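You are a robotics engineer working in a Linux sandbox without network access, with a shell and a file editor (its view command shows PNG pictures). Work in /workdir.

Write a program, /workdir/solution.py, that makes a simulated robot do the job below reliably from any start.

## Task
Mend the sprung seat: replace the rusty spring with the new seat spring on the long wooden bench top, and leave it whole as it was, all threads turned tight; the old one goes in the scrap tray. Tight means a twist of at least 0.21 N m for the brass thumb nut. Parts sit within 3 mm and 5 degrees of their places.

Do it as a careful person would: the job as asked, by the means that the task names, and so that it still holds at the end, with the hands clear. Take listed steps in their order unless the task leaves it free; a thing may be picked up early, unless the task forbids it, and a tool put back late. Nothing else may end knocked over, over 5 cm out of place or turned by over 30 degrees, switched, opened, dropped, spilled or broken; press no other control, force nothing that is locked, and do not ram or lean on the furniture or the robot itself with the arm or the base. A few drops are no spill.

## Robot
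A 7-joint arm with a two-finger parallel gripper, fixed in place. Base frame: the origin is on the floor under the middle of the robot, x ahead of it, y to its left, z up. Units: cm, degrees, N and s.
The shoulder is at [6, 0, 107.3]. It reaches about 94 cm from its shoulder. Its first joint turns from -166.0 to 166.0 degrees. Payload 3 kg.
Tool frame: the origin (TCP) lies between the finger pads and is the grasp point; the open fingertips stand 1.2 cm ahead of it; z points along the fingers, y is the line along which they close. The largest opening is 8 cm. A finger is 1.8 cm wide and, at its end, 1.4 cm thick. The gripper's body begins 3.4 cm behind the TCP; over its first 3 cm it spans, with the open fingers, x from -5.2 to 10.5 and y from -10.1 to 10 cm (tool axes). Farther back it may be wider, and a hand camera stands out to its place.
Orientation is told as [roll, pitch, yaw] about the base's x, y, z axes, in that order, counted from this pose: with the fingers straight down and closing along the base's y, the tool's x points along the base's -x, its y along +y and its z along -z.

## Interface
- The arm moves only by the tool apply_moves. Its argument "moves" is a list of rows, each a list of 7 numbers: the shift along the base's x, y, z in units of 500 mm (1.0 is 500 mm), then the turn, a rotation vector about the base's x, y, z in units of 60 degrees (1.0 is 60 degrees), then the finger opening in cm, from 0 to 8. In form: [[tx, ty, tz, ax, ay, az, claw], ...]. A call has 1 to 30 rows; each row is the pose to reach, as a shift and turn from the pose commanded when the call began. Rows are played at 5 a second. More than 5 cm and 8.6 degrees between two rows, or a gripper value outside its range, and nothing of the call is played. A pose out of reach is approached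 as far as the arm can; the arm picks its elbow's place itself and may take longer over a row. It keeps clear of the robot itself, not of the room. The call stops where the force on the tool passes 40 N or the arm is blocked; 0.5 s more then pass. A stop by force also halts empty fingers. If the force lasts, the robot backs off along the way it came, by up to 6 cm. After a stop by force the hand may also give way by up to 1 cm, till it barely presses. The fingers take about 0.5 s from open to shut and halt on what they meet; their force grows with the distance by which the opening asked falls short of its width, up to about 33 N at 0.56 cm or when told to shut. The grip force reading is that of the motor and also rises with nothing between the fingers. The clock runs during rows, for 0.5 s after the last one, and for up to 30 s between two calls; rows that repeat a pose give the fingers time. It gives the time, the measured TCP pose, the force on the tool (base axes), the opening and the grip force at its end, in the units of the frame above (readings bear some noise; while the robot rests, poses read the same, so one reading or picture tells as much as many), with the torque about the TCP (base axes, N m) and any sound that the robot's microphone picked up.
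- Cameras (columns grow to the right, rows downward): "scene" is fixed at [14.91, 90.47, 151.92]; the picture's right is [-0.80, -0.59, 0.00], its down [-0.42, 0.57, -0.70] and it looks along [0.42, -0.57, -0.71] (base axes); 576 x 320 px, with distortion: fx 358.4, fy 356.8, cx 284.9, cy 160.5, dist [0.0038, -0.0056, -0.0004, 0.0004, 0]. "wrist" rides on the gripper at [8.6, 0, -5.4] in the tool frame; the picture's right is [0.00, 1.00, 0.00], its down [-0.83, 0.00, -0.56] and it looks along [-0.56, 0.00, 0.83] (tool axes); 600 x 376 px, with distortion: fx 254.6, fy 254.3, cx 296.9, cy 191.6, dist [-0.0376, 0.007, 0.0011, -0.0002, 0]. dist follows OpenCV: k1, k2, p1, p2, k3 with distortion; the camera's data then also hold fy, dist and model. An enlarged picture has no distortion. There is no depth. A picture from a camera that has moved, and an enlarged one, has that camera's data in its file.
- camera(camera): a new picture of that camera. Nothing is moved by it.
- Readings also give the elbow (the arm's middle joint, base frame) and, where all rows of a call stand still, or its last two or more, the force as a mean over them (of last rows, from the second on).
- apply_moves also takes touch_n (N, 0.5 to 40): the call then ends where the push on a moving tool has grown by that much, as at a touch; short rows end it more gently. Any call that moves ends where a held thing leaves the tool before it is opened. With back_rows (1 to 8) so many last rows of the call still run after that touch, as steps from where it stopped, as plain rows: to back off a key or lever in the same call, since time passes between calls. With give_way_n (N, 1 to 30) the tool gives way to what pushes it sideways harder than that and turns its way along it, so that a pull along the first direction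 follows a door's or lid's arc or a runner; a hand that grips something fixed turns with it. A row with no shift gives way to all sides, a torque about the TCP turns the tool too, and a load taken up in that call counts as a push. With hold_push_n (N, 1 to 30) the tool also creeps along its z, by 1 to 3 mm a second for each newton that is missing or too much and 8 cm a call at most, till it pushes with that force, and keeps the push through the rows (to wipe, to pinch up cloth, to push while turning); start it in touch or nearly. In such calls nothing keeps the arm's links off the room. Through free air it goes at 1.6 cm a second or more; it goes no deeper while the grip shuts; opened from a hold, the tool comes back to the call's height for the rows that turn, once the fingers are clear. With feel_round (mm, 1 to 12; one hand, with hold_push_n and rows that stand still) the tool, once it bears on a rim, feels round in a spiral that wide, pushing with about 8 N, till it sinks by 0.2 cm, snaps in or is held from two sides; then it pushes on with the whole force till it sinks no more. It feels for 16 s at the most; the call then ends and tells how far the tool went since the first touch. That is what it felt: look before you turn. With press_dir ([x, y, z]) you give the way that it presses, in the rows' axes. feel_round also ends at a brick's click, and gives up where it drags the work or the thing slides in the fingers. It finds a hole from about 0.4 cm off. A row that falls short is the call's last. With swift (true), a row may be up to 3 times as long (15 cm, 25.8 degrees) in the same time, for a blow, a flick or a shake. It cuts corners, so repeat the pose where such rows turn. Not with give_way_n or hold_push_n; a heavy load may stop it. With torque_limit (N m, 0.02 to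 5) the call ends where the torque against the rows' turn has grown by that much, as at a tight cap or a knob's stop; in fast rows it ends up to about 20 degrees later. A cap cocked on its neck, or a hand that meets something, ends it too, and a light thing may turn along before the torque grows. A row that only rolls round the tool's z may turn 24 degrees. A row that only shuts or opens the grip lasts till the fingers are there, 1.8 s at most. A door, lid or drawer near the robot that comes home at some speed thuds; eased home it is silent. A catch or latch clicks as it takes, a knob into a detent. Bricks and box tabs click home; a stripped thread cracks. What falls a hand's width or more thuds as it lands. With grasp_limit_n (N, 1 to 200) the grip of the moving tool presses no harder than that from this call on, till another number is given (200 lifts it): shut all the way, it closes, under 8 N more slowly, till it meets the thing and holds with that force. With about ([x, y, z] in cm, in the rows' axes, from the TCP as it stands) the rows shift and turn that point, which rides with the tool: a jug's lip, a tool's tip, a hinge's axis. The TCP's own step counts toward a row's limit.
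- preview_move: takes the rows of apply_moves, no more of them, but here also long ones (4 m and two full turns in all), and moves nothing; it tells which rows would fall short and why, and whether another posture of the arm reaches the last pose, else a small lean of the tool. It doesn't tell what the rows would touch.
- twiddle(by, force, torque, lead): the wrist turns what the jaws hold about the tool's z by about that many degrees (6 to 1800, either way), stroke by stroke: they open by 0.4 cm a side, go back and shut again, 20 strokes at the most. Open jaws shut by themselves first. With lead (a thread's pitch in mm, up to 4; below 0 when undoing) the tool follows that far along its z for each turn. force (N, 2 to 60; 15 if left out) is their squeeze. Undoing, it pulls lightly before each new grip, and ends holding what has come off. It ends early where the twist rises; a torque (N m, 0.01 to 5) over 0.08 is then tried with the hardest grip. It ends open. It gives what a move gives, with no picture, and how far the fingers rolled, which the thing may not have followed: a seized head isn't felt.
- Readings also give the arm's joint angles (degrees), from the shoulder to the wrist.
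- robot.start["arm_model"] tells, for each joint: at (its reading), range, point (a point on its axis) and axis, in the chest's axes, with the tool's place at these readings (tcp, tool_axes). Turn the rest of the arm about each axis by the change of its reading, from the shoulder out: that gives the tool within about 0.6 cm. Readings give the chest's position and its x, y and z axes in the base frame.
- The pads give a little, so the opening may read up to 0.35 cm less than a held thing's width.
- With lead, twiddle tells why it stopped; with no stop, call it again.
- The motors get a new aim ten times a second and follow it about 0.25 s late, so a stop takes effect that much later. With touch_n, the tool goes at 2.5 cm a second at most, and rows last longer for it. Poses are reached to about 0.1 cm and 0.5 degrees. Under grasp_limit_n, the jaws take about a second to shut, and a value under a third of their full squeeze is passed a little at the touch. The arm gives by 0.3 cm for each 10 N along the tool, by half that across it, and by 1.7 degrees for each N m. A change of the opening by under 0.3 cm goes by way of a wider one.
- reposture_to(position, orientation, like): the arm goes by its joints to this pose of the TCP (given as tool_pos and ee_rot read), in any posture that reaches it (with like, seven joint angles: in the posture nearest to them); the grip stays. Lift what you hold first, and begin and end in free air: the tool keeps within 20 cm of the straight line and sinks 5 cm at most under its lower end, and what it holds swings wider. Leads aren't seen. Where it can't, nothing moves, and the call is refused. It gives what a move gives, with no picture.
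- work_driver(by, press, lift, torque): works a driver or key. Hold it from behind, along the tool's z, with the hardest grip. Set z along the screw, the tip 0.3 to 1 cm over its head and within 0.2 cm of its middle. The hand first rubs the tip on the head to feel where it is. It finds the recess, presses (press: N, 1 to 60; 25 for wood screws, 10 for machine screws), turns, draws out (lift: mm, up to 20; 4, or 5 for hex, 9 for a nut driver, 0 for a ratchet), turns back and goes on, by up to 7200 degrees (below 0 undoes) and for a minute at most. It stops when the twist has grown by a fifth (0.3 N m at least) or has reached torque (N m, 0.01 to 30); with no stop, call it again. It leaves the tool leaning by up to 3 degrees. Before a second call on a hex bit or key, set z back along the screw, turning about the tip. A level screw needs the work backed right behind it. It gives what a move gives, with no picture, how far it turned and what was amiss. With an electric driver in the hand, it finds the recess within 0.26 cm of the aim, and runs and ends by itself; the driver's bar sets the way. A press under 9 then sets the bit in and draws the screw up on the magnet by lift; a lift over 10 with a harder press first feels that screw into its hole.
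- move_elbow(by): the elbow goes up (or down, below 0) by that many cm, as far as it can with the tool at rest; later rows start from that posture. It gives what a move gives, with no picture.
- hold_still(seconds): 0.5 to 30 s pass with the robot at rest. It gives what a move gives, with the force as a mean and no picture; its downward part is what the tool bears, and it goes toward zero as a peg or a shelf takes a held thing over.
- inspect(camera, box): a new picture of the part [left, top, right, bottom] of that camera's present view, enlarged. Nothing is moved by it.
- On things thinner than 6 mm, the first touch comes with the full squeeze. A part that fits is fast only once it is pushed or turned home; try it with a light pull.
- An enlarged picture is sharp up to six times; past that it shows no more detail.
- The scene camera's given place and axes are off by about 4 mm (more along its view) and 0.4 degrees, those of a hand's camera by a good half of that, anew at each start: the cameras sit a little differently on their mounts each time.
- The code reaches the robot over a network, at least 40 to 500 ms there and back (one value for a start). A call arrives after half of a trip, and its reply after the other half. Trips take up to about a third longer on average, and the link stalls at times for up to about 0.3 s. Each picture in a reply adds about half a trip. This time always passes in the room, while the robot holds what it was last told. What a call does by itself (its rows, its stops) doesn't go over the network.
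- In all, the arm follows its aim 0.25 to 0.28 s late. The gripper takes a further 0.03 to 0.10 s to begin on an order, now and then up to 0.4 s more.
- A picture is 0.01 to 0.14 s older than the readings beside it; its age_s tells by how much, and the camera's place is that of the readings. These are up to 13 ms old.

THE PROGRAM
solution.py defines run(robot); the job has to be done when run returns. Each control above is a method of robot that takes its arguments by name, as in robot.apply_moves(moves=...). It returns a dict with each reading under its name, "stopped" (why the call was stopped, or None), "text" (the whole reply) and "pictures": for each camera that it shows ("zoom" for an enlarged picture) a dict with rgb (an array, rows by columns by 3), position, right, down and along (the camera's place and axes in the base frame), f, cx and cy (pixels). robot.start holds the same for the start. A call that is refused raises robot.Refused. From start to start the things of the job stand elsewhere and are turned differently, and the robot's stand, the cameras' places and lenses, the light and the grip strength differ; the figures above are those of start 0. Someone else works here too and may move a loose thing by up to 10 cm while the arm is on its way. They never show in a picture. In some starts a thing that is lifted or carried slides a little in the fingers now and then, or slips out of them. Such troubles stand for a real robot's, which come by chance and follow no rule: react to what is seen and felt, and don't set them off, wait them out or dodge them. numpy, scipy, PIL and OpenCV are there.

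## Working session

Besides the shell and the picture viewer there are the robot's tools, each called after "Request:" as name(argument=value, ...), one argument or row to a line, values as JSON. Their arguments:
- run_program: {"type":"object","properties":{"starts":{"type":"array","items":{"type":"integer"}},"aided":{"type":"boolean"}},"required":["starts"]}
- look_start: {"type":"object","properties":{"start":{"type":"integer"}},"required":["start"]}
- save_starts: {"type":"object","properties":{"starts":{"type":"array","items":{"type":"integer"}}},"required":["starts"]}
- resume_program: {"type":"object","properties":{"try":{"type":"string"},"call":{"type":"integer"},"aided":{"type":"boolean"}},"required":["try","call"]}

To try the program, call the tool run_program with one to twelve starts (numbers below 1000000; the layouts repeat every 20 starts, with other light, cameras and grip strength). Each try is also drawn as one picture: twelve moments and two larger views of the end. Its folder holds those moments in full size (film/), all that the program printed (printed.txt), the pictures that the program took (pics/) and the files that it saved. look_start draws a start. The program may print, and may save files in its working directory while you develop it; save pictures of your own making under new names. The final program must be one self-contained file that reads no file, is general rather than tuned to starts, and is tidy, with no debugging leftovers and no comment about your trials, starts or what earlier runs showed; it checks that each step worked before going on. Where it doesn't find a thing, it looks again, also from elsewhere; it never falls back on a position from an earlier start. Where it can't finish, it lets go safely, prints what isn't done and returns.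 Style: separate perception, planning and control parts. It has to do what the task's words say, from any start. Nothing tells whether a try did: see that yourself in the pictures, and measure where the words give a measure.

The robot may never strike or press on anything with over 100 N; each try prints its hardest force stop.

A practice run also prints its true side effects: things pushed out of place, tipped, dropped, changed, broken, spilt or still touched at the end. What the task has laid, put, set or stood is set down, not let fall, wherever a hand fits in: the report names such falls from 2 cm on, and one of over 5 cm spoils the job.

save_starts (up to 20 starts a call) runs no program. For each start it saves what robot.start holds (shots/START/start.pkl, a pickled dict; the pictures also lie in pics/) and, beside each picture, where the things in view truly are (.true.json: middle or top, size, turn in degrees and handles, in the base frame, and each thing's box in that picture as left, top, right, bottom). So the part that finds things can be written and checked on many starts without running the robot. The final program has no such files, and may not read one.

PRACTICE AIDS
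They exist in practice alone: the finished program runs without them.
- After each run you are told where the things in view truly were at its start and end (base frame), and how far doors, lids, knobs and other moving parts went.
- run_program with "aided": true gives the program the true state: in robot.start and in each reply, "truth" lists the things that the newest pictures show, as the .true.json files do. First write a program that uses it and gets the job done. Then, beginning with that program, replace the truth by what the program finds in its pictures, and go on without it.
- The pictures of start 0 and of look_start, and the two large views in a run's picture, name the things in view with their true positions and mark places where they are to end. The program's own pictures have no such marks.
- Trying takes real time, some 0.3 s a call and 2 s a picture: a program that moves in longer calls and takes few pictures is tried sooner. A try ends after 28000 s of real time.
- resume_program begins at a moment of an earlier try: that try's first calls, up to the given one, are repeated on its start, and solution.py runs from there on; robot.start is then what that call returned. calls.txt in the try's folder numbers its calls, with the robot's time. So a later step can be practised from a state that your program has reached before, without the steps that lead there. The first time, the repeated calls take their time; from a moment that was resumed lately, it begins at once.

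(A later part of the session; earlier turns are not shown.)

```bash
cd /workdir && cat src/e_plan.py src/f_arm.py
```

```text
# ======================================================================================
# Planning
# ======================================================================================

SHOULDER = np.array([6.0, 0.0, 107.3])
UPPER_ARM, FOREARM = 32.66, 39.27   # from the elbow to the shoulder and to the middle of the wrist
UPPER_BEND, FORE_BEND = 14.6, 12.1  # between these lines and the axes of the third and fifth joint
WRIST_BACK, WRIST_ASIDE = 20.7, 8.8  # from the TCP to the middle of the wrist
JOINT_RANGE = np.array([(-140, -80, -90, 45, -70, 22, -192), (140, 90, 90, 168, 70, 160, 102)])
NEAREST = 24.0                      # the TCP keeps this far from the shoulder's column
ROLL_RANGE = (-100.0, 190.0)        # the upright tool's yaw, counted from the arm's bearing
FINGERS_DOWN = np.diag([-1.0, 1.0, -1.0])
APPROACH = 5.0                      # the hand comes in and draws back this far along its fingers
OPEN_BY = 1.8                       # the jaws open this much wider than a thing


def bearing(point):
    return heading(point - SHOULDER)


def stance(tool):
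    """A tool pose as x, y, z, its lean about x and y, and its yaw within the wrist's range."""
    lean = swing(-Z, tool.axis)
    yaw = heading((lean.T @ tool.R @ FINGERS_DOWN)[:, 0])
    return np.array([*tool.p, *rotvec(lean)[:2], wrap(yaw, bearing(tool.p) + np.mean(ROLL_RANGE))])


def tool_pose(values):
    return Pose(values[:3], turn([*values[3:5], 0]) @ turn(Z * values[5]) @ FINGERS_DOWN)


def aimed(place, yaw, lean=0.0):
    """A tool pose with the fingers leaning away from the robot."""
    return tool_pose([*place, *(turn(Z * bearing(place)) @ Y * -lean)[:2], yaw])


def posture(places, turns):
    """The joint angles that give tool places and orientations with the elbow up, and the middle of the wrist."""
    def between(a, b, axis):
        return np.arctan2(np.sum(np.cross(a, b) * axis, -1), np.sum(a * b, -1))

    def corner(side, other, reach):
        return np.arccos(np.clip((side ** 2 + reach ** 2 - other ** 2) / (2 * side * reach), -1, 1))
    axis, fore = turns[..., 2], (places - SHOULDER) * (1, 1, 0)
    for _ in range(4):
        hinge = unit(np.cross(fore, axis))
        aside = np.cross(axis, hinge)
        way = places - WRIST_BACK * axis - WRIST_ASIDE * aside - SHOULDER
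        reach, outward = np.linalg.norm(way, axis=-1), unit(way * (1, 1, 0))
        rise = np.arcsin(way[..., 2] / reach)
        upper = rise + corner(UPPER_ARM, FOREARM, reach) + np.radians(UPPER_BEND)
        lower = rise - corner(FOREARM, UPPER_ARM, reach) - np.radians(FORE_BEND)
        fore = outward * np.cos(lower)[..., None] + Z * np.sin(lower)[..., None]
    roll = wrap(between(aside, -turns[..., 0], axis), -np.pi / 4, 2 * np.pi)
    angles = [between(X, outward, Z), np.pi / 2 - upper, 0 * rise, upper - lower,
              between(np.cross(Z, outward), hinge, fore), between(fore, axis, hinge), roll]
    return np.degrees(np.stack(angles, -1)), way + SHOULDER


def slack(places, turns):
    """How far within the arm's easy reach tool places and orientations lie; below 0 outside it."""
    joints = posture(places, turns)[0]
    return np.minimum(np.minimum(joints - JOINT_RANGE[0], JOINT_RANGE[1] - joints).min(-1),
                      np.linalg.norm((places - SHOULDER)[..., :2], axis=-1) - NEAREST)


def awkwardness(tool):
    """A cost for holding the tool at a pose; infinite where the arm can't."""
    values, spare = stance(tool), slack(tool.p, tool.R)
    if spare < 0:
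        return np.inf
    return abs(values[5]) / 45 + np.linalg.norm(values[3:5]) / 2.5 + max(0.0, 12 - spare) / 4


def hand_points(opening):
    """Points on the underside of the hand, in the tool frame."""
    fingers = [lattice((-half, half), (side * (opening / 2 + out),), (z,)) for side in (-1, 1)
               for half, out, z in ((0.9, 0, 1.2), (0.9, 1.4, 1.2), (1.0, 1.7, -1.3), (1.3, 2.6, -2.1), (1.5, 3.5, -2.9))]
    body = [lattice((-half, 0, half), np.linspace(-10.2, 10.2, 14), (z,)) for half, z in ((2.4, -3.4), (3.3, -6.4))]
    boxes = [lattice(xs, (-2.4, 0, 2.4), (z,))
             for xs, z in (((-5.2, -3.8), -3.9), ((5, 7, 9, 10.5), -4.2), ((-5.5, 12), -7))]
    return np.concatenate([*fingers, *body, *boxes, lattice((-4, 4), np.linspace(-10, 10, 7), (-10,))])


def headroom(ground, tool, opening):
    """How far the hand and the wrist stay over the ground, at a pose and on the way in to it."""
    wrist = posture(tool.p, tool.R)[1] + lattice((-6, -2, 2, 6), (-6, -2, 2, 6), (-7,))
    points = np.concatenate([tool(hand_points(opening)), wrist])
    points = points - np.linspace(0, APPROACH, 5)[:, None, None] * tool.axis
    return float(np.min(points[..., 2] - ground(points)))


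def viewpoint(ground, mount, target, distance, side=0.0, lean=0.0):
    """A tool pose from which the camera looks at a target, or None."""
    for farther, more_lean in product((0, 4, 9, 15), (0, 15, -15, 30, -30, -45)):
        R = aimed(target, bearing(target) + side, lean + more_lean).R
        tool = Pose(target - R @ (mount.p + (distance + farther) * mount.axis), R)
        tool = tool.shifted(Z * max(0.0, 3 - headroom(ground, tool, 8)))
        if awkwardness(tool) < np.inf:
            return tool
    return None


def route(ground, start, goal, points, clearance, load=None):
    """Stances from over start to over goal that keep points clear of the ground.

    With a load (its points in the tool frame), the way stays low and over level ground.
    """
    first, last = stance(start), stance(goal)
    share = np.linspace(0, 1, 41)
    line = first + share[:, None] * (last - first)
    turns = np.array([tool_pose(values).R for values in line])
    points = points if load is None else np.concatenate([points, load])
    offsets = np.einsum("nij,mj->nmi", turns, points)
    middle, detours = (first[:2] + last[:2]) / 2, np.arange(-24, 25, 4 if load is not None else 12)
    best = (np.inf, None)
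    for via in middle + lattice(detours, detours, (0,))[:, :2]:
        corners = np.array([first[:2], via, last[:2]])
        marks = np.cumsum([0, *np.linalg.norm(np.diff(corners, axis=0), axis=1) + 1e-6])
        way, path = share * marks[-1], line.copy()
        path[:, 0], path[:, 1] = (np.interp(way, marks, column) for column in corners.T)
        under = ground(path[:, None, :3] + offsets)
        need = np.max(under - offsets[..., 2], 1) + clearance
        heights = np.max(need - 1.5 * np.maximum(np.abs(way[:, None] - way) - 1.2, 0), 1)
        path[:, 2] = np.maximum(heights, line[:, 2]) if load is None else heights
        cost = marks[-1] + np.abs(np.diff([first[2], *path[:, 2], last[2]])).sum()
        if load is not None:
            under = under[:, -len(load):]
            drop = path[:, 2] + offsets[:, -len(load):, 2].min(1) - under.min(1)
            cost += marks[-1] * np.mean(0.5 * drop + 3 * (np.ptp(under, axis=1) > 0.6))
        cost += 100 * max(0, -slack(path[:, :3], turns).min())
        if cost < best[0]:
            best = (cost, path)
    return best[1]


def tipping(kind, held, most=51):
    """How a held thing is best let go on level ground, the hand leaning by at most so much: a cost and its attitude.

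    What is let go tipped falls to the nearest of its rests. The more upright that one is, the better.
    """
    tilts, hand = np.arange(-180, 180, 2), held.inverse()
    turns = turn(unit(flat(held.R[1])) * tilts[:, None])
    room = np.min(turns[:, 2] @ hand(hand_points(kind.width + OPEN_BY)).T, 1) + kind.depth(turns)
    lean = np.degrees(np.arccos(np.clip(-turns[:, 2] @ hand.axis, -1, 1)))
    costs = np.full(len(tilts), np.inf)
    for rest, span in kind.rests:
        off = abs(abs(tilts) - rest) / span
        fits = (off <= 1) & (room > 0.15) & (lean < most)
        costs[fits] = (rest + 20 * off ** 2 + np.maximum(lean - 25, 0) ** 2 / 60)[fits]
    return costs.min(), turns[costs.argmin()]


def grips(thing, ground):
    """Ways to grip a thing, the best first: the tool's pose and the thing's pose in the tool frame.

    Of a thing that lies, those come first from which it can be set down the most upright.
    """
    kind, lying, ways = thing.kind, thing.pose.tilt > 20, []
    poses = [thing.pose, upended(kind, thing.pose)] if lying and kind.reversible else [thing.pose]
    holds = kind.holds[1:] if lying else kind.holds[:1]
    for pose, spin in product(poses, range(0, 360, 90 if kind.period else 10)):
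        closing = (pose.R if kind.period else swing(Z, pose.axis)) @ turn(Z * spin) @ X
        for lean, hold, back in product(range(-48, 49, 6), holds, (0, 0.3, 0.6)) if abs(closing[2]) < 0.45 else ():
            along = turn(closing * lean) @ unit(closing * closing[2] - Z)
            tool = Pose(pose(Z * hold) - back * along, np.stack([np.cross(closing, along), closing, along], 1))
            room, held = headroom(ground, tool, kind.width + OPEN_BY), tool.inverse() @ pose
            if room > 0.2:
                cost = awkwardness(tool) + 10 * back - 6 * min(room, 0.3 * kind.grip)
                cost += 2 * tipping(kind, held)[0] if lying else angle(-along, pose.axis) / 2
                ways.append((cost + (10 if kind.period and spin % 180 else 0), tool, held))
    return [(tool, held) for cost, tool, held in sorted(ways, key=lambda way: way[0]) if cost < np.inf]


def placing(kind, held, goal, ground, now):
    """The best tool pose that puts a held thing at a goal, turned any way about the vertical; or None."""
    middle, ways = goal(kind.middle), []
    for spin in range(0, 360, kind.period or 10):
        tool = Pose(middle, turn(Z * spin)) @ goal.shifted(-middle) @ held.inverse()
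        cost = awkwardness(tool) + abs(stance(tool)[5] - stance(now)[5]) / 90
        if cost < np.inf and headroom(ground, tool, kind.width + OPEN_BY) > 0.05:
            ways.append((cost, tool))
    return min(ways, key=lambda way: way[0])[1] if ways else None


def parking_spots(kind, room, bench, now, seat):
    """Poses on the bare bench, the best first: roomy, in easy reach and near."""
    steps = np.arange(-46, 47, 2.0)
    cells = lattice(steps, steps, (0,)) + at_height(seat.p, bench)
    away = np.linalg.norm((cells - SHOULDER)[:, :2], axis=1)
    costs = (np.linalg.norm(cells - at_height(now.p, bench), axis=1) + 0.5 * np.linalg.norm(cells - seat.p, axis=1)
             + 3 * np.maximum(38 - away, 0) + 3 * np.maximum(away - 68, 0))
    spots = []
    for yaw in (0, 25, -25, 50, -50, 90) if kind.period else (0,):
        attitude = turn(Z * (seat.yaw + yaw))
        free = room(cells[:, None] + kind.bulk[kind.bulk[:, 2] == 0] @ attitude.T).min(1)
        total = costs + abs(yaw) / 8 - 2.5 * np.minimum(free, 5)
        spots += [(total[i], Pose(cells[i], attitude)) for i in np.flatnonzero(free > 2.5)]
    return [pose for _, pose in sorted(spots, key=lambda spot: spot[0])[:400]]


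def parking(kind, held, spots, ground, now):
    """The first of the spots that leaves room to set a thing down and to grip it afresh, with the tool's pose."""
    def roomy(spot):
        fresh = [aimed(spot(Z * kind.grip), spot.yaw + 90 + yaw) for yaw in ((0,) if kind.period else (0, -40, 40))]
        return all(awkwardness(tool) < 3 and headroom(ground, tool, kind.width + OPEN_BY) > 0.25 for tool in fresh)

    def hopeful(tool, spot, cost):
        rested = resting(kind, tool @ held, lambda _: spot.p[2])
        return rested.tilt < 10 or any(tipping(kind, then)[0] < cost - 40 for _, then in grips(Thing(kind, rested), ground)[:1])
    spots = sorted(spots, key=roomy, reverse=True)
    for most in (51, 36, 18):
        cost, attitude = tipping(kind, held, most)
        for spot in spots[:20] + spots[20::15] if cost < np.inf else ():
            goal = spot @ Pose(Z * kind.depth(attitude) - flat(attitude @ kind.middle), attitude)
            tool = placing(kind, held, goal, ground, now)
            if tool is not None and hopeful(tool, spot, cost):
                return goal, tool
    raise Mishap("there is no room to set it down")


# ======================================================================================
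# Control
# ======================================================================================

BRISK, STEADY, SLOW, CREEP = 3.5, 1.4, 0.5, 0.2     # cm a row
TURN_PACE = 7.5                                     # degrees a row
BRUSH, TOUCH, TUG = 4.0, 6.0, 12.0                  # the forces at which moves stop


class Arm:
    """Moves the tool and the fingers, and notices when a move or a grip goes wrong."""

    def __init__(self, robot):
        self.robot, self.reading = robot, robot.start
        self.aim = self.tool
        self.claw = min(self.opening, 8.0)
        self.gripped = None         # the width of what the fingers hold

    @property
    def tool(self):
        turned = Rotation.from_euler("xyz", self.reading["ee_rot"], degrees=True).as_matrix()
        return Pose(self.reading["tool_pos"], turned @ FINGERS_DOWN)

    @property
    def opening(self):
        return self.reading["opening"]

    @property
    def twist(self):
        return self.reading["ft_torque"][2]

    def picture(self):
        return self.robot.camera(camera="wrist")["pictures"]["wrist"]

    def play(self, steps, **options):
        """Plays rows given as shifts and turns from the aim. Tells whether they ran to their end."""
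        rows = [[*map(float, step / (50, 50, 50, 60, 60, 60)), float(self.claw)] for step in steps]
        self.reading = self.robot.apply_moves(moves=rows, **options)
        self.aim = self.aim.nudged(steps[-1])
        astray = np.linalg.norm(self.tool.p - self.aim.p) > 0.8 or \
            np.linalg.norm(rotvec(self.tool.R @ self.aim.R.T)) > 4
        ran = not (self.reading["stopped"] or astray)
        if not ran or "hold_push_n" in options:
            self.aim = self.tool
        if "left the tool" in (self.reading["stopped"] or ""):
            self.rest()
        self.check_hold()
        return ran

    def rest(self):
        self.reading = self.robot.hold_still(seconds=1.0)
        self.check_hold()

    def check_hold(self):
        if self.gripped and self.opening < self.gripped - 0.7:
            self.gripped = None
            raise Mishap("it slipped out of the fingers")

    def follow(self, stances, pace, **options):
        """Goes through stances at an even pace. Tells whether it got to the last."""
        path = np.array([stance(self.aim), *stances])
        legs = np.diff(path, axis=0)
        turns = np.linalg.norm(legs[:, 3:5], axis=1) + np.abs(legs[:, 5])
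        marks = np.cumsum([0, *np.maximum(np.linalg.norm(legs[:, :3], axis=1) / pace, turns / TURN_PACE) + 1e-6])
        times = [*np.linspace(0, marks[-1], int(marks[-1]) + 2)[1:], marks[-1]]
        poses = [tool_pose([np.interp(t, marks, column) for column in path.T]) for t in times]
        for first in range(0, len(poses), 23):
            steps = [np.append(pose.p - self.aim.p, rotvec(pose.R @ self.aim.R.T)) for pose in poses[first:first + 23]]
            if not self.play(steps, **options):
                return False
        return True

    def travel(self, stances, pace):
        if not self.follow(stances, pace):
            raise Mishap("the arm didn't get where it was sent")

    def move(self, tool, pace):
        self.travel([stance(tool)], pace)

    def settle(self, tool):
        """Moves to a pose nearby, and takes out the error that is left."""
        self.move(tool, SLOW)
        for _ in range(2):
            error = tool.p - self.tool.p
            if spacing(error, 0 * error) > 0.05:
                self.move(self.aim.shifted(error), SLOW)

    def feel_to(self, tool, pace, touch=TOUCH):
        """Moves towards a pose till it gets there (True) or, twice running, meets something."""
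        while not self.follow([stance(tool)], pace, touch_n=touch):
            met = self.tool.p
            if self.follow([stance(tool)], min(pace, CREEP), touch_n=touch):
                break
            if np.linalg.norm(self.tool.p - met) < 0.25:
                return False
        return True

    def feel_for_hole(self):
        """Presses lightly and circles till what is held sinks."""
        self.play([np.zeros(6)] * 10, hold_push_n=5, feel_round=3, press_dir=[0, 0, -1])

    def roll(self, degrees, place, pace, **options):
        """Turns the upright tool about its own axis, while the TCP goes to a place."""
        whole = np.array([*(place - self.aim.p), 0, 0, degrees])
        count = int(abs(degrees) / pace) + 1
        return self.play([whole * min(row / count, 1) for row in range(1, count + 2)], **options)

    def open(self, opening):
        self.gripped, self.claw = None, opening
        self.play([np.zeros(6)])

    def grip(self, width):
        self.claw = 0.0
        self.play([np.zeros(6)] * 2)
        if abs(self.opening - width) > 0.45:
            raise Mishap(f"the fingers shut to {self.opening:.1f} cm, not to {width:.1f} cm")
        self.gripped = self.opening
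```

```bash
cd /workdir && cat src/h_job.py
```

```text
# ======================================================================================
# The job
# ======================================================================================

ATTEMPTS = 10
CLEARANCE = 1.6         # under a carried thing, which may slide down in the fingers
STROKE = 280.0          # degrees that the wrist turns a nut in one grip
SEATED_TWIST = 0.15     # the twist at which a nut has met the bar
TIGHT_TWIST = 0.25      # the 0.21 N m that count as tight, and the sensor's noise
FIRM_TWIST = 0.31       # the twist to stop at, if the fingers don't slip before


class Hand:
    """Picks things up, carries them and sets them down."""

    def __init__(self, arm, lookout):
        self.arm, self.lookout = arm, lookout
        self.thing = None       # what is held,
        self.held = None        # its pose in the tool frame,
        self.first = None       # the same when it was gripped, and what the camera made of it then,
        self.seen = None        # and what the camera makes of it now, if it finds it

    def pick_up(self, thing):
        arm, lookout, kind = self.arm, self.lookout, thing.kind
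        lookout.locate(thing)
        for margin in (1.0, 0.5, 0.0):
            ways = grips(thing, lookout.ground(thing, margin))
            if ways:
                break
        else:
            raise Mishap("there is no room to grip it")
        tool, held = ways[0]
        arm.claw = kind.width + OPEN_BY
        planned = thing.pose = tool @ held
        lookout.go(tool.shifted(-APPROACH * tool.axis))
        if not lookout.confirm(thing, [lookout.view()]) or spacing(thing.pose.p, planned.p) > 0.6:
            raise Mishap("it is no longer where it was")
        tool = tool.shifted(thing.pose.p - planned.p)
        if not arm.feel_to(tool, SLOW):
            raise Mishap("the hand met something on its way in")
        arm.grip(kind.width)
        self.take(thing)

    def take(self, thing):
        """Notes how a thing sits in the fingers, while it still rests on its support."""
        view = self.lookout.view()
        self.thing = thing
        self.held = view.tool.inverse() @ refine([view], thing.kind, thing.pose, spans=(8, 5, 3, 2))
        self.seen, backed = see_in_hand(view, thing.kind, self.held)
        self.first = (self.held, self.seen, backed)

    def check_grip(self):
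        """Notes any slide of the thing in the fingers."""
        view, kind = self.lookout.view(), self.thing.kind
        held, first, clearly = self.first
        seen, backed = see_in_hand(view, kind, self.seen or first, tilts=(0,))
        if backed < 0.8 * clearly:
            self.arm.rest()
            seen, backed = see_in_hand(view, kind, self.seen or first, tilts=np.arange(-42, 43, 6))
        self.seen = seen if backed > 0.35 else None
        if self.seen:
            self.held = slide(view, kind, first, seen) @ held

    def way_to(self, tool, clearance):
        kind, ground = self.thing.kind, self.lookout.ground(self.thing)
        return route(ground, self.arm.aim, tool, hand_points(kind.width), clearance, self.held(kind.bulk))

    def carry(self, tool):
        """Lifts the held thing and takes it, low and feeling its way, to just over a tool pose."""
        if not self.arm.feel_to(tool_pose(self.way_to(tool, CLEARANCE)[0]), SLOW, TUG):
            raise Mishap("it doesn't come up")
        for higher in (0, 1.5, 3, 5):
            self.check_grip()
            if self.arm.follow(self.way_to(tool, CLEARANCE + higher), STEADY, touch_n=BRUSH):
                return
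        raise Mishap("it met something on the way")

    def height_over(self, goal):
        """How far the held thing's lowest point is over where it will be at its goal."""
        pose, kind = self.arm.tool @ self.held, self.thing.kind
        return pose.p[2] - kind.depth(pose.R) - goal.p[2] + kind.depth(goal.R)

    def lower(self, goal):
        """Lowers the held thing till it bears. Tells how high over its goal it is."""
        arm = self.arm
        if arm.feel_to(arm.aim.shifted(-Z * (self.height_over(goal) + 0.8)), CREEP):
            raise Mishap("it met nothing where it was to be set down")
        self.check_grip()
        return self.height_over(goal)

    def let_go(self):
        """Opens the fingers and draws the hand back."""
        arm = self.arm
        if self.thing is not None:
            thing, self.thing = self.thing, None
            thing.pose, thing.fallen = self.lookout.landing(thing, arm.tool @ self.held), True
            arm.open(thing.kind.width + OPEN_BY)
        elif arm.claw == 0:
            arm.open(min(8.0, arm.opening + OPEN_BY))
        arm.move(arm.aim.shifted(-APPROACH * arm.aim.axis), STEADY)

    def set_down(self, goal, tool):
        """Sets the held thing down on level ground, and checks that it stands there."""
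        thing = self.thing
        self.carry(tool)
        self.check_grip()
        if self.lower(goal) > 0.6:
            raise Mishap("it bears on something")
        self.let_go()
        if goal.tilt > 10 or not self.lookout.confirm(thing, [self.lookout.view()]):
            self.lookout.locate(thing)

    def park(self):
        """Sets the held thing down on the bare bench."""
        lookout, thing = self.lookout, self.thing
        room = lookout.terrain.room(lookout.others(thing))
        spots = parking_spots(thing.kind, room, lookout.terrain.bench, self.arm.tool, lookout.seat.pose)
        self.set_down(*parking(thing.kind, self.held, spots, lookout.ground(thing), self.arm.aim))

    def fit(self, goal, rim_height):
        """Puts the held thing onto its studs or boss. False where the grip doesn't allow it."""
        arm, lookout, thing = self.arm, self.lookout, self.thing
        ground = lookout.ground(thing)
        tool = placing(thing.kind, self.held, goal, ground, arm.aim)
        if tool is None or tool.tilt < 155:
            return False
        self.carry(tool)
        for attempt in range(4):
            self.check_grip()
            tool = placing(thing.kind, self.held, goal, ground, arm.aim)
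            if tool is None or not self.seen:
                return False
            arm.settle(tool.shifted(Z * (rim_height + 0.5)))
            high = self.lower(goal)
            if high > 0.35:
                arm.feel_for_hole()
                self.check_grip()
                high = self.height_over(goal)
            if abs(high) < 0.35 and spacing((arm.tool @ self.held).p, goal.p) < 0.5:
                self.let_go()
                thing.pose, thing.fallen = goal, False
                return True
            arm.move(arm.aim.shifted(Z * (rim_height + 0.7 - high)), SLOW)
        return False


class Job:
    def __init__(self, robot):
        self.arm = Arm(robot)
        self.lookout = Lookout(self.arm)
        self.hand = Hand(self.arm, self.lookout)

    def steps(self):
        lookout = self.lookout
        return [
            ("find the parts", lookout.survey),
            ("take the first nut off", lambda: self.take_off(lookout.nuts[0], -STUD_X)),
            ("take the second nut off", lambda: self.take_off(lookout.nuts[1], STUD_X)),
            ("lift the bar off", lambda: self.put_aside(lookout.bar)),
            ("put the rusty spring in the scrap tray", self.scrap),
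            ("fit the new spring", lambda: self.put_on(lookout.spring, 0, 0, BOSS_TOP)),
            ("put the bar back", lambda: self.put_on(lookout.bar, 0, BAR_LEVEL, STUD_TOP - BAR_LEVEL)),
            ("screw the first nut on", lambda: self.screw_on(lookout.nuts[0], -STUD_X)),
            ("screw the second nut on", lambda: self.screw_on(lookout.nuts[1], STUD_X)),
            ("tighten the first nut", lambda: self.tighten(-STUD_X)),
            ("tighten the second nut", lambda: self.tighten(STUD_X)),
            ("check the work", self.check),
        ]

    def do(self, name, step):
        for _ in range(ATTEMPTS):
            try:
                for thing in [thing for thing in self.lookout.things if thing.fallen]:
                    self.lookout.locate(thing)
                return step()
            except Mishap as mishap:
                print(f"{name}: {mishap}")
                self.recover()
        raise Failure("it went wrong again and again")

    def recover(self):
        """Gets the hand empty and clear, setting down what it still holds."""
        if self.hand.thing is not None and self.arm.gripped:
            with suppress(Mishap):
                self.hand.park()
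                return
        with suppress(Mishap):
            if self.hand.thing is not None and self.arm.gripped:
                self.arm.feel_to(self.arm.aim.shifted(-Z * 20), SLOW)
        with suppress(Mishap):
            self.hand.let_go()

    def put_aside(self, thing):
        """Takes a thing off the seat, unless it lies on the bench already."""
        if self.hand.thing is not thing:
            self.lookout.locate(thing)
            if thing.pose.p[2] < self.lookout.terrain.bench + 0.3 and thing.pose.tilt < 10:
                return
            self.hand.pick_up(thing)
        self.hand.park()
        if thing.pose.tilt > 10:
            raise Mishap("it doesn't stand upright")

    def put_on(self, thing, x, level, rim_height):
        lookout = self.lookout
        lookout.locate_seat()
        self.hand.pick_up(thing)
        if not self.hand.fit(lookout.on_seat(x, level), rim_height):
            raise Mishap("it can't be put on from this grip")
        lookout.locate_seat()
        lookout.locate(thing)
        if np.linalg.norm(thing.pose.p - lookout.on_seat(x, level).p) > 0.28 or thing.pose.tilt > 4:
            raise Mishap("it doesn't sit in its place")

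    def scrap(self):
        lookout, hand, rusty = self.lookout, self.hand, self.lookout.rusty
        if self.scrapped():
            return
        hand.pick_up(rusty)
        goal = lookout.tray.pose @ Pose(Z * TRAY_FLOOR)
        tool = placing(rusty.kind, hand.held, goal, lookout.ground(rusty), self.arm.aim)
        if tool is None:
            raise Mishap("it can't be set in the tray from this grip")
        hand.set_down(goal, tool)
        if not self.scrapped():
            raise Mishap("it isn't in the tray")

    def scrapped(self):
        lookout = self.lookout
        lookout.locate(lookout.tray)
        lookout.locate(lookout.rusty)
        return np.all(np.abs(lookout.tray.pose.inverse()(lookout.rusty.middle)) < (5, 4, 3.5))

    def grip_nut(self, x, risen, roll, arrive=False):
        """Takes a fresh grip on the nut of a stud, with the wrist at a roll."""
        arm = self.arm
        place = self.lookout.on_seat(x, NUT_LEVEL + risen + NUT.grip).p
        yaw = bearing(place) + roll
        if arrive:
            arm.claw = NUT.width + OPEN_BY
            self.lookout.go(aimed(place + Z * APPROACH, 0))
            if not arm.feel_to(aimed(place, 0), SLOW):
                raise Mishap("the hand met something on its way to the nut")
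        else:
            arm.open(NUT.width + 1.3)
        arm.roll(yaw - stance(arm.aim)[5], place, 22)
        if spacing(arm.tool.p, place) > 0.08:
            arm.settle(aimed(place, yaw))
        arm.grip(NUT.width)
        return place

    def take_off(self, nut, x):
        """Unscrews a nut, if it is still on its stud, and puts it aside."""
        arm, lookout = self.arm, self.lookout
        lookout.locate_seat()
        if spacing(nut.pose.p, lookout.on_seat(x, 0).p) < 0.5:
            for stroke in range(14):
                risen = min(nut.pose.p[2] - lookout.on_seat(x, NUT_LEVEL).p[2], THREAD_LENGTH)
                place = self.grip_nut(x, risen, ROLL_RANGE[0] + 5, arrive=stroke == 0)
                rise = min(STROKE / 360 * THREAD_PITCH, THREAD_LENGTH - risen)
                arm.roll(STROKE, place + Z * rise, 22)
                nut.pose = lookout.on_seat(x, NUT_LEVEL + risen + rise)
                if risen + rise > THREAD_LENGTH - 0.01 and self.comes_off(nut, x):
                    break
            else:
                raise Failure("the nut doesn't come off")
        self.put_aside(nut)

    def comes_off(self, nut, x):
        """Tries the nut with a light pull, and keeps it in hand if it is free."""
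        arm = self.arm
        self.grip_nut(x, THREAD_LENGTH, -bearing(nut.pose.p))
        self.hand.take(nut)
        if arm.feel_to(arm.aim.shifted(Z * 0.6), CREEP):
            return True
        self.hand.thing = None
        return False

    def screw_on(self, nut, x):
        arm, lookout = self.arm, self.lookout
        lookout.locate_seat()
        if spacing(nut.pose.p, lookout.on_seat(x, 0).p) > 0.5:
            self.put_on(nut, x, NUT_LEVEL + THREAD_LENGTH, STUD_TOP - NUT_LEVEL - THREAD_LENGTH)
        for stroke in range(14):
            risen = max(nut.pose.p[2] - lookout.on_seat(x, NUT_LEVEL).p[2], 0)
            place = self.grip_nut(x, risen, ROLL_RANGE[1] - 5, arrive=stroke == 0)
            sink = min(STROKE / 360 * THREAD_PITCH, risen)
            nut.pose = lookout.on_seat(x, NUT_LEVEL + risen - sink)
            pace = 22 if risen > 2 * THREAD_PITCH else 10
            if not arm.roll(-STROKE, place - Z * sink, pace, torque_limit=SEATED_TWIST):
                break
        self.hand.let_go()
        views = [view for side in (-50, 30) for view in lookout.look_at(nut.middle, 16, side, 15)]
        nut.pose = fit_pose(views, nut_edges, nut.pose, (0.1, 0.1, 0.5, 0, 0, 0))
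        if nut.pose.p[2] > lookout.on_seat(x, NUT_LEVEL).p[2] + 0.15:
            raise Mishap("the nut isn't down on the bar")

    def tighten(self, x):
        """Turns a nut in small steps till it stands the twist with the wrist at rest."""
        arm = self.arm
        self.lookout.locate_seat()
        for stroke in range(6):
            place, twists = self.grip_nut(x, 0, 20, arrive=stroke == 0), []
            while len(twists) < 16 and max(twists, default=0) < FIRM_TWIST:
                arm.roll(-3, place, 3)
                twists.append(arm.twist)
            if max(twists) > TIGHT_TWIST:
                return self.hand.let_go()
        raise Mishap("the nut doesn't get tight")

    def check(self):
        lookout = self.lookout
        self.scrap()
        lookout.locate_seat()
        views = lookout.look_at(lookout.seat.pose(Z * 3), 30)
        if backing(views, whole_seat_edges, lookout.seat.pose) < 0.5:
            raise Failure("the seat doesn't look whole")


def run(robot):
    job = Job(robot)
    steps = job.steps()
    for done, (name, step) in enumerate(steps):
        try:
            job.do(name, step)
        except (Failure, robot.Refused) as failure:
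            with suppress(Failure, robot.Refused):
                job.recover()
            print(f"Stopped: {failure}. Not done: {'; '.join(name for name, _ in steps[done:])}.")
            return
    print("The seat is mended.")
```

```bash
cd /workdir && cat src/c_view.py src/d_find.py
```

```text
# ======================================================================================
# Perception
# ======================================================================================

def camera_pose(picture):
    axes = np.stack([picture[k] for k in ("right", "down", "along")], 1)
    return Pose(picture["position"], Rotation.from_matrix(axes).as_matrix())


class View:
    """One picture of the hand camera, with its camera model."""

    def __init__(self, picture, tool, opening, mount, wood=None):
        self.picture, self.tool = picture, tool
        self.rgb = cv2.GaussianBlur(picture["rgb"].astype(np.float32), (0, 0), 0.7)
        red, green, blue = np.log(self.rgb + 4).transpose(2, 0, 1)
        self.tint = np.stack([red - green, blue - green, green], -1)
        self.wood = np.median(self.tint[::4, ::4], (0, 1)) if wood is None else wood
        self.camera = tool @ mount
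        self.clear = np.ones(self.rgb.shape[:2], np.float32)
        for piece in finger_pieces(opening):
            self.hide(tool(piece))

    def hide(self, points):
        """Leaves out the part of the picture that a convex block covers."""
        cv2.fillConvexPoly(self.clear, cv2.convexHull(self.project(points).round().astype(np.int32)), 0)

    def without(self, blocks):
        view = copy(self)
        view.clear = self.clear.copy()
        for block in blocks:
            view.hide(block)
        return view

    def mask(self, colour):
        """How much each pixel has a colour, from 0 to 1."""
        low, high = np.array(colour).T + self.wood
        depth = np.minimum(self.tint - low, high - self.tint) / (0.05, 0.1, 0.3)
        return np.clip(depth + 0.5, 0, 1).prod(-1).astype(np.float32)

    def patches(self, colour):
        """The same with narrow gaps filled, such as those between a spring's coils."""
        return cv2.morphologyEx(self.mask(colour), cv2.MORPH_CLOSE, np.ones((5, 5)))

    def rays(self, pixels):
        """The directions in which pixels look."""
        lens = self.picture
        matrix = np.array([[lens["f"], 0, lens["cx"]], [0, lens.get("fy", lens["f"]), lens["cy"]], [0, 0, 1]])
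        plane = cv2.undistortPoints(pixels[:, None], matrix, np.array(lens.get("dist", np.zeros(5))))[:, 0]
        return np.pad(plane, ((0, 0), (0, 1)), constant_values=1) @ self.camera.R.T

    def project(self, points):
        """Pixel coordinates of points; those far outside the view land far outside the picture."""
        v = (np.asarray(points, float) - self.camera.p) @ self.camera.R
        depth = np.maximum(v[..., 2], 1e-3)
        x, y = np.clip(v[..., 0] / depth, -2, 2), np.clip(v[..., 1] / depth, -2, 2)
        k1, k2, p1, p2, k3 = self.picture.get("dist", np.zeros(5))
        r2 = np.minimum(x * x + y * y, 2.5)
        gain = 1 + r2 * (k1 + r2 * (k2 + r2 * k3))
        u = x * gain + 2 * p1 * x * y + p2 * (r2 + 2 * x * x)
        w = y * gain + p1 * (r2 + 2 * y * y) + 2 * p2 * x * y
        f = self.picture["f"]
        return np.stack([self.picture["cx"] + f * u, self.picture["cy"] + self.picture.get("fy", f) * w], -1)

    def sample(self, image, pixels):
        """Values of a picture-sized image at pixel coordinates, zero outside."""
        grid = pixels.reshape(-1, 2).astype(np.float32)
        rows = np.pad(grid, ((0, -len(grid) % 1000 or 1000 * (len(grid) == 0)), (0, 0))).reshape(-1, 1000, 2)
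        values = cv2.remap(image, rows, None, cv2.INTER_LINEAR)
        return values.reshape(-1, *image.shape[2:])[:len(grid)].reshape(*pixels.shape[:-1], *image.shape[2:])

    def sees(self, pixels):
        """Whether pixels lie in the picture and beside the fingers."""
        return self.sample(self.clear, pixels) > 0.99

    def trace(self, edges, pose, span):
        """Looks across each of a model's edges, up to span pixels, for an edge in the picture.

        Gives the model's points that are in view, their normals in the picture, the pixels
        found and a weight from 0 to 1 for each.
        """
        points, tangents = edges(pose.inverse()(self.camera.p))
        pixels = self.project(pose(points))
        along = unit(self.project(pose(points + 0.02 * tangents)) - pixels)
        normals = along[:, ::-1] * (1, -1)
        steps = np.arange(-span - 1.5, span + 1.51, 0.5)
        lines = pixels[:, None] + steps[None, :, None] * normals[:, None]
        seen = self.sees(lines[:, [0, len(steps) // 2, -1]]).all(1)
        points, normals, along, pixels, lines = (a[seen] for a in (points, normals, along, pixels, lines))
        profile = sum(self.sample(self.rgb, lines + s * along[:, None]) for s in (-1, 0, 1)) / 3
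        slope = np.linalg.norm(profile[:, 4:] - profile[:, :-4], axis=2)
        contrast = slope / (profile[:, 2:-2].mean(2) + 25)
        inner = slope[:, 1:-1]
        peaks = (inner >= slope[:, :-2]) & (inner > slope[:, 2:])
        merit = peaks * np.tanh(contrast[:, 1:-1] / 0.35) * np.exp(-0.5 * (steps[3:-3] / span) ** 2)
        best, row = merit.argmax(1), np.arange(len(points))
        before, at, after = (slope[row, best + k] for k in range(3))
        offset = steps[3:-3][best] + 0.25 * (before - after) / np.minimum(before - 2 * at + after, -1e-6)
        weight = peaks[row, best] * np.clip((contrast[row, best + 1] - 0.05) / 0.2, 0, 1)
        return points, normals, pixels + np.clip(offset, -span, span)[:, None] * normals, weight

    def misses(self, traced, pose):
        """How far, in weighted pixels, each traced edge lies from the model at a pose."""
        points, normals, found, weight = traced
        return np.sum((self.project(pose(points)) - found) * normals, 1) * weight

    def support(self, edges, pose, within=1.2):
        """The share of a model's edges in view that the picture bears out, and their number.

        Edges count by how well they fix the model in the direction in which it is worst fixed.
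        """
        points, normals, found, weight = self.trace(edges, pose, 2 * within)
        hits = weight * (np.abs(np.sum((self.project(pose(points)) - found) * normals, 1)) < within)
        say = (normals @ circle(1, 0, 24)[1][:12, :2].T) ** 2
        return float(np.min((hits @ say + 5 * hits.sum() / max(len(hits), 1)) / (say.sum(0) + 5))), len(points)


def robust(misses, scale):
    """Residuals whose squares level off for outliers."""
    return misses / np.sqrt(1 + (misses / scale) ** 2) / 0.5


def fit_pose(views, edges, pose, freedom, axes=np.eye(3), spans=(6, 4, 2.5, 1.5)):
    """Moves a model onto the edges in the pictures. freedom: how far each of six ways may go."""
    freedom, step = np.array(freedom, float), np.zeros(6)
    for span in spans:
        traced = [view.trace(edges, pose.nudged(step * freedom, axes), span) for view in views]

        def residuals(s):
            moved = pose.nudged(s * freedom, axes)
            return np.concatenate([s] + [robust(v.misses(t, moved), span / 2.5) for v, t in zip(views, traced)])
        step = least_squares(residuals, step, max_nfev=8).x
    return pose.nudged(step * freedom, axes)


def fit_mount(views, mount, edges, pose, spans=(7, 5, 3, 2, 1.5, 1.5)):
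    """Finds how the hand camera truly sits on its mount, with the pose of a level model."""
    freedom = np.array([0.25] * 3 + [0.3] * 3 + [2, 2, 2, 0, 0, 5])
    step = np.zeros(12)

    def apply(s):
        for view in views:
            view.camera = view.tool @ mount.nudged(s[:6] * freedom[:6])
        return pose.nudged(s[6:] * freedom[6:])
    for span in spans:
        moved = apply(step)
        traced = [view.trace(edges, moved, span) for view in views]

        def residuals(s):
            moved = apply(s)
            return np.concatenate([s] + [robust(v.misses(t, moved), span / 2.5) for v, t in zip(views, traced)])
        step = least_squares(residuals, step, max_nfev=8).x
    return mount.nudged(step[:6] * freedom[:6]), apply(step)


def finger_pieces(opening):
    """Corner points, in the tool frame, of the convex pieces of the fingers that the camera sees."""
    sections = ((1.25, 0.95, 0.0, 1.5), (-1.3, 1.0, 0.0, 1.6), (-4.5, 1.9, 1.6, 5.2))
    rings = [lattice((-half, half), (opening / 2 + inner, opening / 2 + outer), (z,))
             for z, half, inner, outer in sections]
    return [np.concatenate(pair) * (1, side, 1) for side in (-1, 1) for pair in zip(rings, rings[1:])]


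def outline_match(view, mask, kind, attitudes, spots, margin=0.3):
    """For a thing at each of many spots: how far its colour ends at its outline, up to 1."""
    attitudes = np.broadcast_to(attitudes, (len(spots), 3, 3))
    body = kind.body @ attitudes.transpose(0, 2, 1)
    sight = unit(spots + attitudes @ kind.middle - view.camera.p)
    across = unit(np.cross(sight, view.camera.R[:, 1]))[:, None]
    up = np.cross(sight[:, None], across)
    a = np.linspace(0, 2 * np.pi, 20, endpoint=False)[None, :, None]
    outermost = np.argmax((np.cos(a) * across + np.sin(a) * up) @ body.transpose(0, 2, 1), 2)
    corners = spots[:, None] + np.take_along_axis(body, outermost[..., None], 1)
    normals = np.cos(a + np.pi / 20) * across + np.sin(a + np.pi / 20) * up
    margin += 0.01 * kind.length
    sides = np.roll(corners, -1, 1) - corners
    lengths = np.linalg.norm(np.cross(sides, sight[:, None]), axis=2)
    contrast, seen = 0, 0
    for share in (1 / 6, 1 / 2, 5 / 6):
        inner, outer = (view.project(corners + share * sides + way * normals) for way in (-margin - kind.fringe, margin))
        weight = lengths * view.sees(inner) * view.sees(outer)
        contrast = contrast + np.sum(weight * (view.sample(mask, inner) - view.sample(mask, outer)), 1)
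        seen = seen + weight.sum(1)
    return contrast / np.maximum(seen, 0.7 * 3 * lengths.sum(1))


def colour_match(view, mask, kind, attitude, spots):
    """As outline_match, but a bar on its side mirrors the bench: only its tube and its upper edge are black."""
    if kind is not BAR or attitude[2, 2] > 0.3:
        return outline_match(view, mask, kind, attitude, spots)

    def share(image, xs, y, zs):
        points = lattice(xs, (y * np.sign(attitude[2, 1]),), zs) @ attitude.T
        return view.sample(image, view.project(spots[:, None] + points)).mean(1)
    ridge = share(cv2.dilate(mask, np.ones((7, 7))), np.linspace(-11, 11, 12), 2.2, (0.25,))
    tube, beside = share(mask, (-0.8, 0, 0.8), 1.4, (1.4, 2.4)), share(mask, (-9, -6, -3, 3, 6, 9), 1.4, (2.4,))
    return ridge * (tube - beside)


def backing(views, edges, pose):
    """The share of a model's edges that the pictures bear out."""
    shares, counts = np.array([view.support(edges, pose) for view in views]).T
    return float(shares @ counts / max(counts.sum(), 0.4 * len(edges(Z * 30)[0])))


def likeness(views, kind, pose):
    """How well the pictures show a thing at a pose, by colour and by edges, up to 1."""
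    colour = [colour_match(view, view.patches(kind.colour), kind, pose.R, pose.p[None])[0] for view in views]
    return float(np.sqrt(max(0, *colour) / kind.framed * backing(views, kind.edges, pose)))


def refine(views, kind, pose, spans=(6, 4, 2.5, 1.5)):
    """Fits a thing that stands or lies on a level surface."""
    yaw = 8 if kind.period or 30 < pose.tilt < 150 else 0
    return fit_pose(views, kind.edges, pose, (0.6, 0.6, 0, 0, 0, yaw), spans=spans)


def snap(view, kind, pose):
    """Moves a roughly placed thing onto the edges in a picture."""
    steps = np.arange(-12, 13) / 8 if kind.period else np.arange(-8, 9) / 12
    shifts, best = lattice(steps, steps, (0,)), []
    for yaw in range(-4, 5) if kind.period else range(-12, 13, 4) if 30 < pose.tilt < 150 else (0,):
        turned = Pose(pose(kind.middle), turn(Z * yaw) @ pose.R) @ Pose(-kind.middle)
        match = edge_match(view, kind.edges, turned, shifts)
        best.append((match.max(), turned.shifted(shifts[match.argmax()])))
    return max(best, key=lambda entry: entry[0])[1]


def attitudes(kind, fallen):
    """The ways in which a thing may rest."""
    return [turn(Z * yaw) @ turn(X * tilt) for tilt, _ in kind.rests if fallen or not tilt
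            for yaw in range(0, 360 if tilt else 180, 5 if kind.period else 20 if tilt == 90 else 360)]


def upended(kind, pose):
    return pose @ Pose(2 * kind.middle, turn(X * 180))


def resting(kind, pose, ground):
    """The pose into which a thing falls on level ground."""
    tilt = min((rest for rest, _ in kind.rests), key=lambda rest: abs(rest - pose.tilt))
    attitude = turn(unit(np.cross(Z, pose.axis)) * (tilt - pose.tilt)) @ pose.R
    middle = pose(kind.middle)
    return Pose(at_height(middle - attitude @ kind.middle, ground(middle) + kind.depth(attitude)), attitude)


def search(view, kind, ground, near, radius, fallen=False):
    """Poses, the likeliest first, at which a picture may show a thing resting on the ground."""
    mask, steps = view.patches(kind.colour), np.arange(-radius, radius, 0.35 + 0.02 * kind.length)
    cells = np.stack(np.meshgrid(steps, steps, [0.0]), -1).reshape(-1, 3)
    cells = cells[np.linalg.norm(cells, axis=1) < radius] + flat(near)
    cells[:, 2] = ground(cells)
    probes = kind.body[::len(kind.body) // 10] - kind.middle
    probes -= 0.5 * unit(probes)
    found, widened = [], cv2.dilate(mask, np.ones((7, 7)))
    for attitude in attitudes(kind, fallen):
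        spots = cells - flat(attitude @ kind.middle) + Z * kind.depth(attitude)
        inside = view.project(spots[:, None] + (probes + kind.middle) @ attitude.T)
        spots = spots[view.sample(widened, inside).mean(1) > 0.35]
        if len(spots):
            match = colour_match(view, mask, kind, attitude, spots)
            found += [(match[i], Pose(spots[i], attitude)) for i in np.argsort(-match)[:40] if match[i] > 0.25]
    poses = []
    for _, pose in sorted(found, key=lambda entry: -entry[0]):
        alike = [other for other in poses if spacing(pose(kind.middle), other(kind.middle)) < 2.0]
        if len(poses) < 8 and all(angle(pose.axis, other.axis) > 30 for other in alike):
            poses.append(pose)
    return [refine([view], kind, snap(view, kind, pose)) for pose in poses]


def tumbled(views, kind, near):
    """Poses, any way up and at any height, in which a thing near a place fits its colour in several views."""
    random, masks = np.random.default_rng(0), [view.patches(kind.colour) for view in views]
    turns = Rotation.from_quat(random.normal(size=(6000, 4))).as_matrix()
    middles = near + random.normal(size=(6000, 3)) * (1.5 + 0.05 * kind.length)
    for keep, stride in zip((150, 100, 70, 50, 35, 25, 18, 12, 12), 1.5 * 0.72 ** np.arange(9)):
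        softened = [cv2.GaussianBlur(mask, (0, 0), 6 * stride) for mask in masks]
        match = sum(outline_match(view, mask, kind, turns, middles - turns @ kind.middle, max(0.5 * stride, 0.2))
                    for view, mask in zip(views, softened)).reshape(-1, 20)
        best = (20 * np.arange(len(match)) + match.argmax(1))[np.argsort(-match.max(1))[:keep]]
        poses = [Pose(middles[i] - turns[i] @ kind.middle, turns[i]) for i in best]
        jitter = random.normal(size=(20 * keep, 6)) * stride * (np.arange(20 * keep)[:, None] % 20 > 0)
        middles = np.repeat(middles[best], 20, 0) + 0.6 * jitter[:, :3]
        turns = np.repeat(turns[best], 20, 0) @ turn(jitter[:, 3:] * (20, 60 / kind.length ** 0.7, 60 / kind.length ** 0.7))
    distinct = [pose for i, pose in enumerate(poses) if not any(
        8 > min(angle(pose.axis, other.axis), angle(pose.axis, -other.axis)) and
        np.linalg.norm(pose(kind.middle) - other(kind.middle)) < 0.5 for other in poses[:i])][:5]
    twins = [twin for pose in distinct for twin in (pose, upended(kind, pose)) if twin.tilt < sum(kind.rests[-1])]
    return [fit_pose(views, kind.edges, twin, (0.5, 0.5, 0.5, 8, 8, 8)) for twin in twins]


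def spot_seat(view):
    """The whole seat, from two brass nuts at the studs' distance with the cushion round them."""
    _, _, stats, centres = cv2.connectedComponentsWithStats((view.mask(BRASS) > 0.5).astype(np.uint8))
    blobs = [i for i in np.argsort(-stats[:, cv2.CC_STAT_AREA])[:25] if i and stats[i, cv2.CC_STAT_AREA] > 20]
    if len(blobs) < 2:
        return None
    board, guesses = view.mask(SEAT.colour), []
    for a, b in combinations([ray / -ray[2] for ray in view.rays(centres[blobs]) if ray[2] < -0.2], 2):
        depth = 2 * STUD_X / np.linalg.norm(a - b)
        pose = Pose(view.camera.p + depth * (a + b) / 2 - Z * (NUT_LEVEL + 1), turn(Z * heading(a - b)))
        if 10 < depth < 70:
            guesses.append((outline_match(view, board, SEAT, pose.R, pose.p[None])[0], pose))
    for match, pose in sorted(guesses, key=lambda entry: -entry[0])[:3]:
        pose = fit_pose([view], whole_seat_edges, pose, (1, 1, 1, 0, 0, 3))
        if match > 0.2 and backing([view], whole_seat_edges, pose) > 0.5:
            return pose
    return None


def edge_match(view, edges, pose, shifts):
    """For a model at each of many shifts: how strong the picture's edges are along its own."""
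    points, tangents = edges(pose.inverse()(view.camera.p))
    along = unit(view.project(pose(points + 0.02 * tangents)) - view.project(pose(points)))
    pixels, across = view.project(pose(points) + shifts[:, None]), 1.5 * along[:, ::-1] * (1, -1)
    a, b = view.sample(view.rgb, pixels + across), view.sample(view.rgb, pixels - across)
    contrast = np.linalg.norm(a - b, axis=2) / ((a + b).mean(2) / 2 + 25)
    seen = view.sees(pixels + across) & view.sees(pixels - across)
    return np.sum(np.tanh(contrast / 0.35) * seen, 1) / np.maximum(seen.sum(1), 0.6 * len(points))


def see_in_hand(view, kind, expected, tilts=()):
    """A held thing's pose in the tool frame and how well the picture backs it.

    It can only move between the pads. At each of the tilts it is also sought well away from
    where it was; a slide straight down counts as the likeliest.
    """
    tool, before = view.tool, view.tool @ expected

    def oddness(shifts, degrees):
        return 0.1 * np.linalg.norm(shifts * (1, 1, 0), axis=-1) + 0.1 * np.maximum(shifts[..., 2], 0) + degrees / 120
    shifts = lattice(np.arange(-1.6, 1.7, 0.1), (0,), np.arange(-1.0, 2.3, 0.1)) @ tool.R.T
    seeds = [before]
    for degrees in tilts:
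        pose = tool @ Pose(R=turn(Y * degrees)) @ expected
        match = edge_match(view, kind.edges, pose, shifts) - oddness(shifts, 0) / 2
        seeds += [pose.shifted(shifts[np.argmax(match)])]
    freedom = (0.4, 0.05, 0.4, 0.5, 3, 3 if kind.period else 0.5)
    fits = [fit_pose([view], kind.edges, seed, freedom, tool.R, (5, 3, 2, 2)) for seed in seeds]
    shares = np.array([view.support(kind.edges, fit, 1.6)[0] for fit in fits])
    odd = [oddness(fit(Z * kind.grip) - before(Z * kind.grip), angle(fit.axis, before.axis)) for fit in fits]
    best = np.argmax(shares - odd)
    return tool.inverse() @ fits[best], float(shares[best])


def slide(view, kind, first, last):
    """The move between two sightings in the hand: straight down, if that explains them."""
    middle, up = first(kind.middle), Z @ view.tool.R
    sight = unit(middle - view.tool.inverse()(view.camera.p))
    across = up - sight * (up @ sight)
    drop = Pose(up * (across @ (last(kind.middle) - middle)) / (across @ across + 0.02))
    if np.linalg.norm(last(kind.body) - drop(first(kind.body)), axis=1).max() < kind.blur:
        return drop
    return last @ first.inverse()


class Terrain:
    """The height of whatever stands round the seat, on a grid."""

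    CELL, SPAN = 0.5, 70
    LEVELS = (30, 22, 16, 12, 9, 7, 5.5, 4, 3, 2, 1, 0)

    def __init__(self, centre, bench):
        steps = np.arange(-self.SPAN, self.SPAN, self.CELL)
        self.bench = bench
        self.cells = np.stack(np.meshgrid(steps, steps, [0.0], indexing="ij"), -1)[:, :, 0] + at_height(centre, bench)
        self.clutter = np.full(self.cells.shape[:2], float(self.LEVELS[0]), np.float32)
        self.seen = np.zeros(self.clutter.shape, bool)

    def carve(self, view):
        """Wherever the camera sees bare wood, the space in front of it is empty."""
        around = cv2.medianBlur(view.rgb.astype(np.uint8), 21).astype(np.float32)
        plain = np.abs(view.rgb - around).max(2) < 0.17 * around.max(2) + 3
        wood = cv2.erode((view.mask(WOOD) > 0.5) * plain * view.clear, np.ones((5, 5)))
        _, labels, stats, _ = cv2.connectedComponentsWithStats(wood.astype(np.uint8))
        wood *= stats[labels, cv2.CC_STAT_AREA] > 0.03 * wood.size
        for level in self.LEVELS:
            pixels = view.project(self.cells + Z * level)
            self.clutter[(view.sample(wood, pixels) > 0.5) & (self.clutter > level)] = level
        self.seen |= view.sees(pixels)

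    def index(self, points):
        steps = np.rint((np.asarray(points)[..., :2] - self.cells[0, 0, :2]) / self.CELL)
        return np.clip(steps, 0, len(self.cells) - 1).astype(np.int32)

    def stamp(self, thing):
        """A thing's heights over the bench."""
        heights = np.zeros_like(self.clutter)
        for points in sorted(map(thing.pose, thing.kind.solids), key=lambda block: block[:, 2].max()):
            cv2.fillConvexPoly(heights, cv2.convexHull(self.index(points)[:, ::-1].copy()),
                               points[:, 2].max() - self.bench)
        return heights

    def explain(self, thing):
        """Takes a known thing out of the clutter."""
        self.clutter[ndimage.distance_transform_edt(self.stamp(thing) <= 0) < 2.0 / self.CELL] = 0

    def heaps(self):
        """The clutter's heights; where its top wasn't seen, it is taken to rise steeply."""
        inside = cv2.distanceTransform(np.uint8(self.clutter * self.seen > 0), cv2.DIST_L2, 3) * self.CELL
        return np.minimum(self.clutter * self.seen, 2 + 4 * inside)

    def ground(self, things, margin=0.0, clutter=True):
        """A function that gives the height under points, with everything widened by a margin."""
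        heights = np.max([self.heaps() * clutter] + [self.stamp(thing) for thing in things], 0)
        size = 2 * int(round(margin / self.CELL)) + 1
        heights = self.bench + cv2.dilate(heights, cv2.getStructuringElement(cv2.MORPH_ELLIPSE, (size, size)))
        return lambda points: heights[tuple(np.moveaxis(self.index(points), -1, 0))]

    def room(self, things):
        """A function that gives how far points lie from anything but bare bench."""
        bare = np.max([self.clutter] + [self.stamp(thing) for thing in things], 0) <= 0
        distances = ndimage.distance_transform_edt(bare) * self.CELL
        return lambda points: distances[tuple(np.moveaxis(self.index(points), -1, 0))]
```

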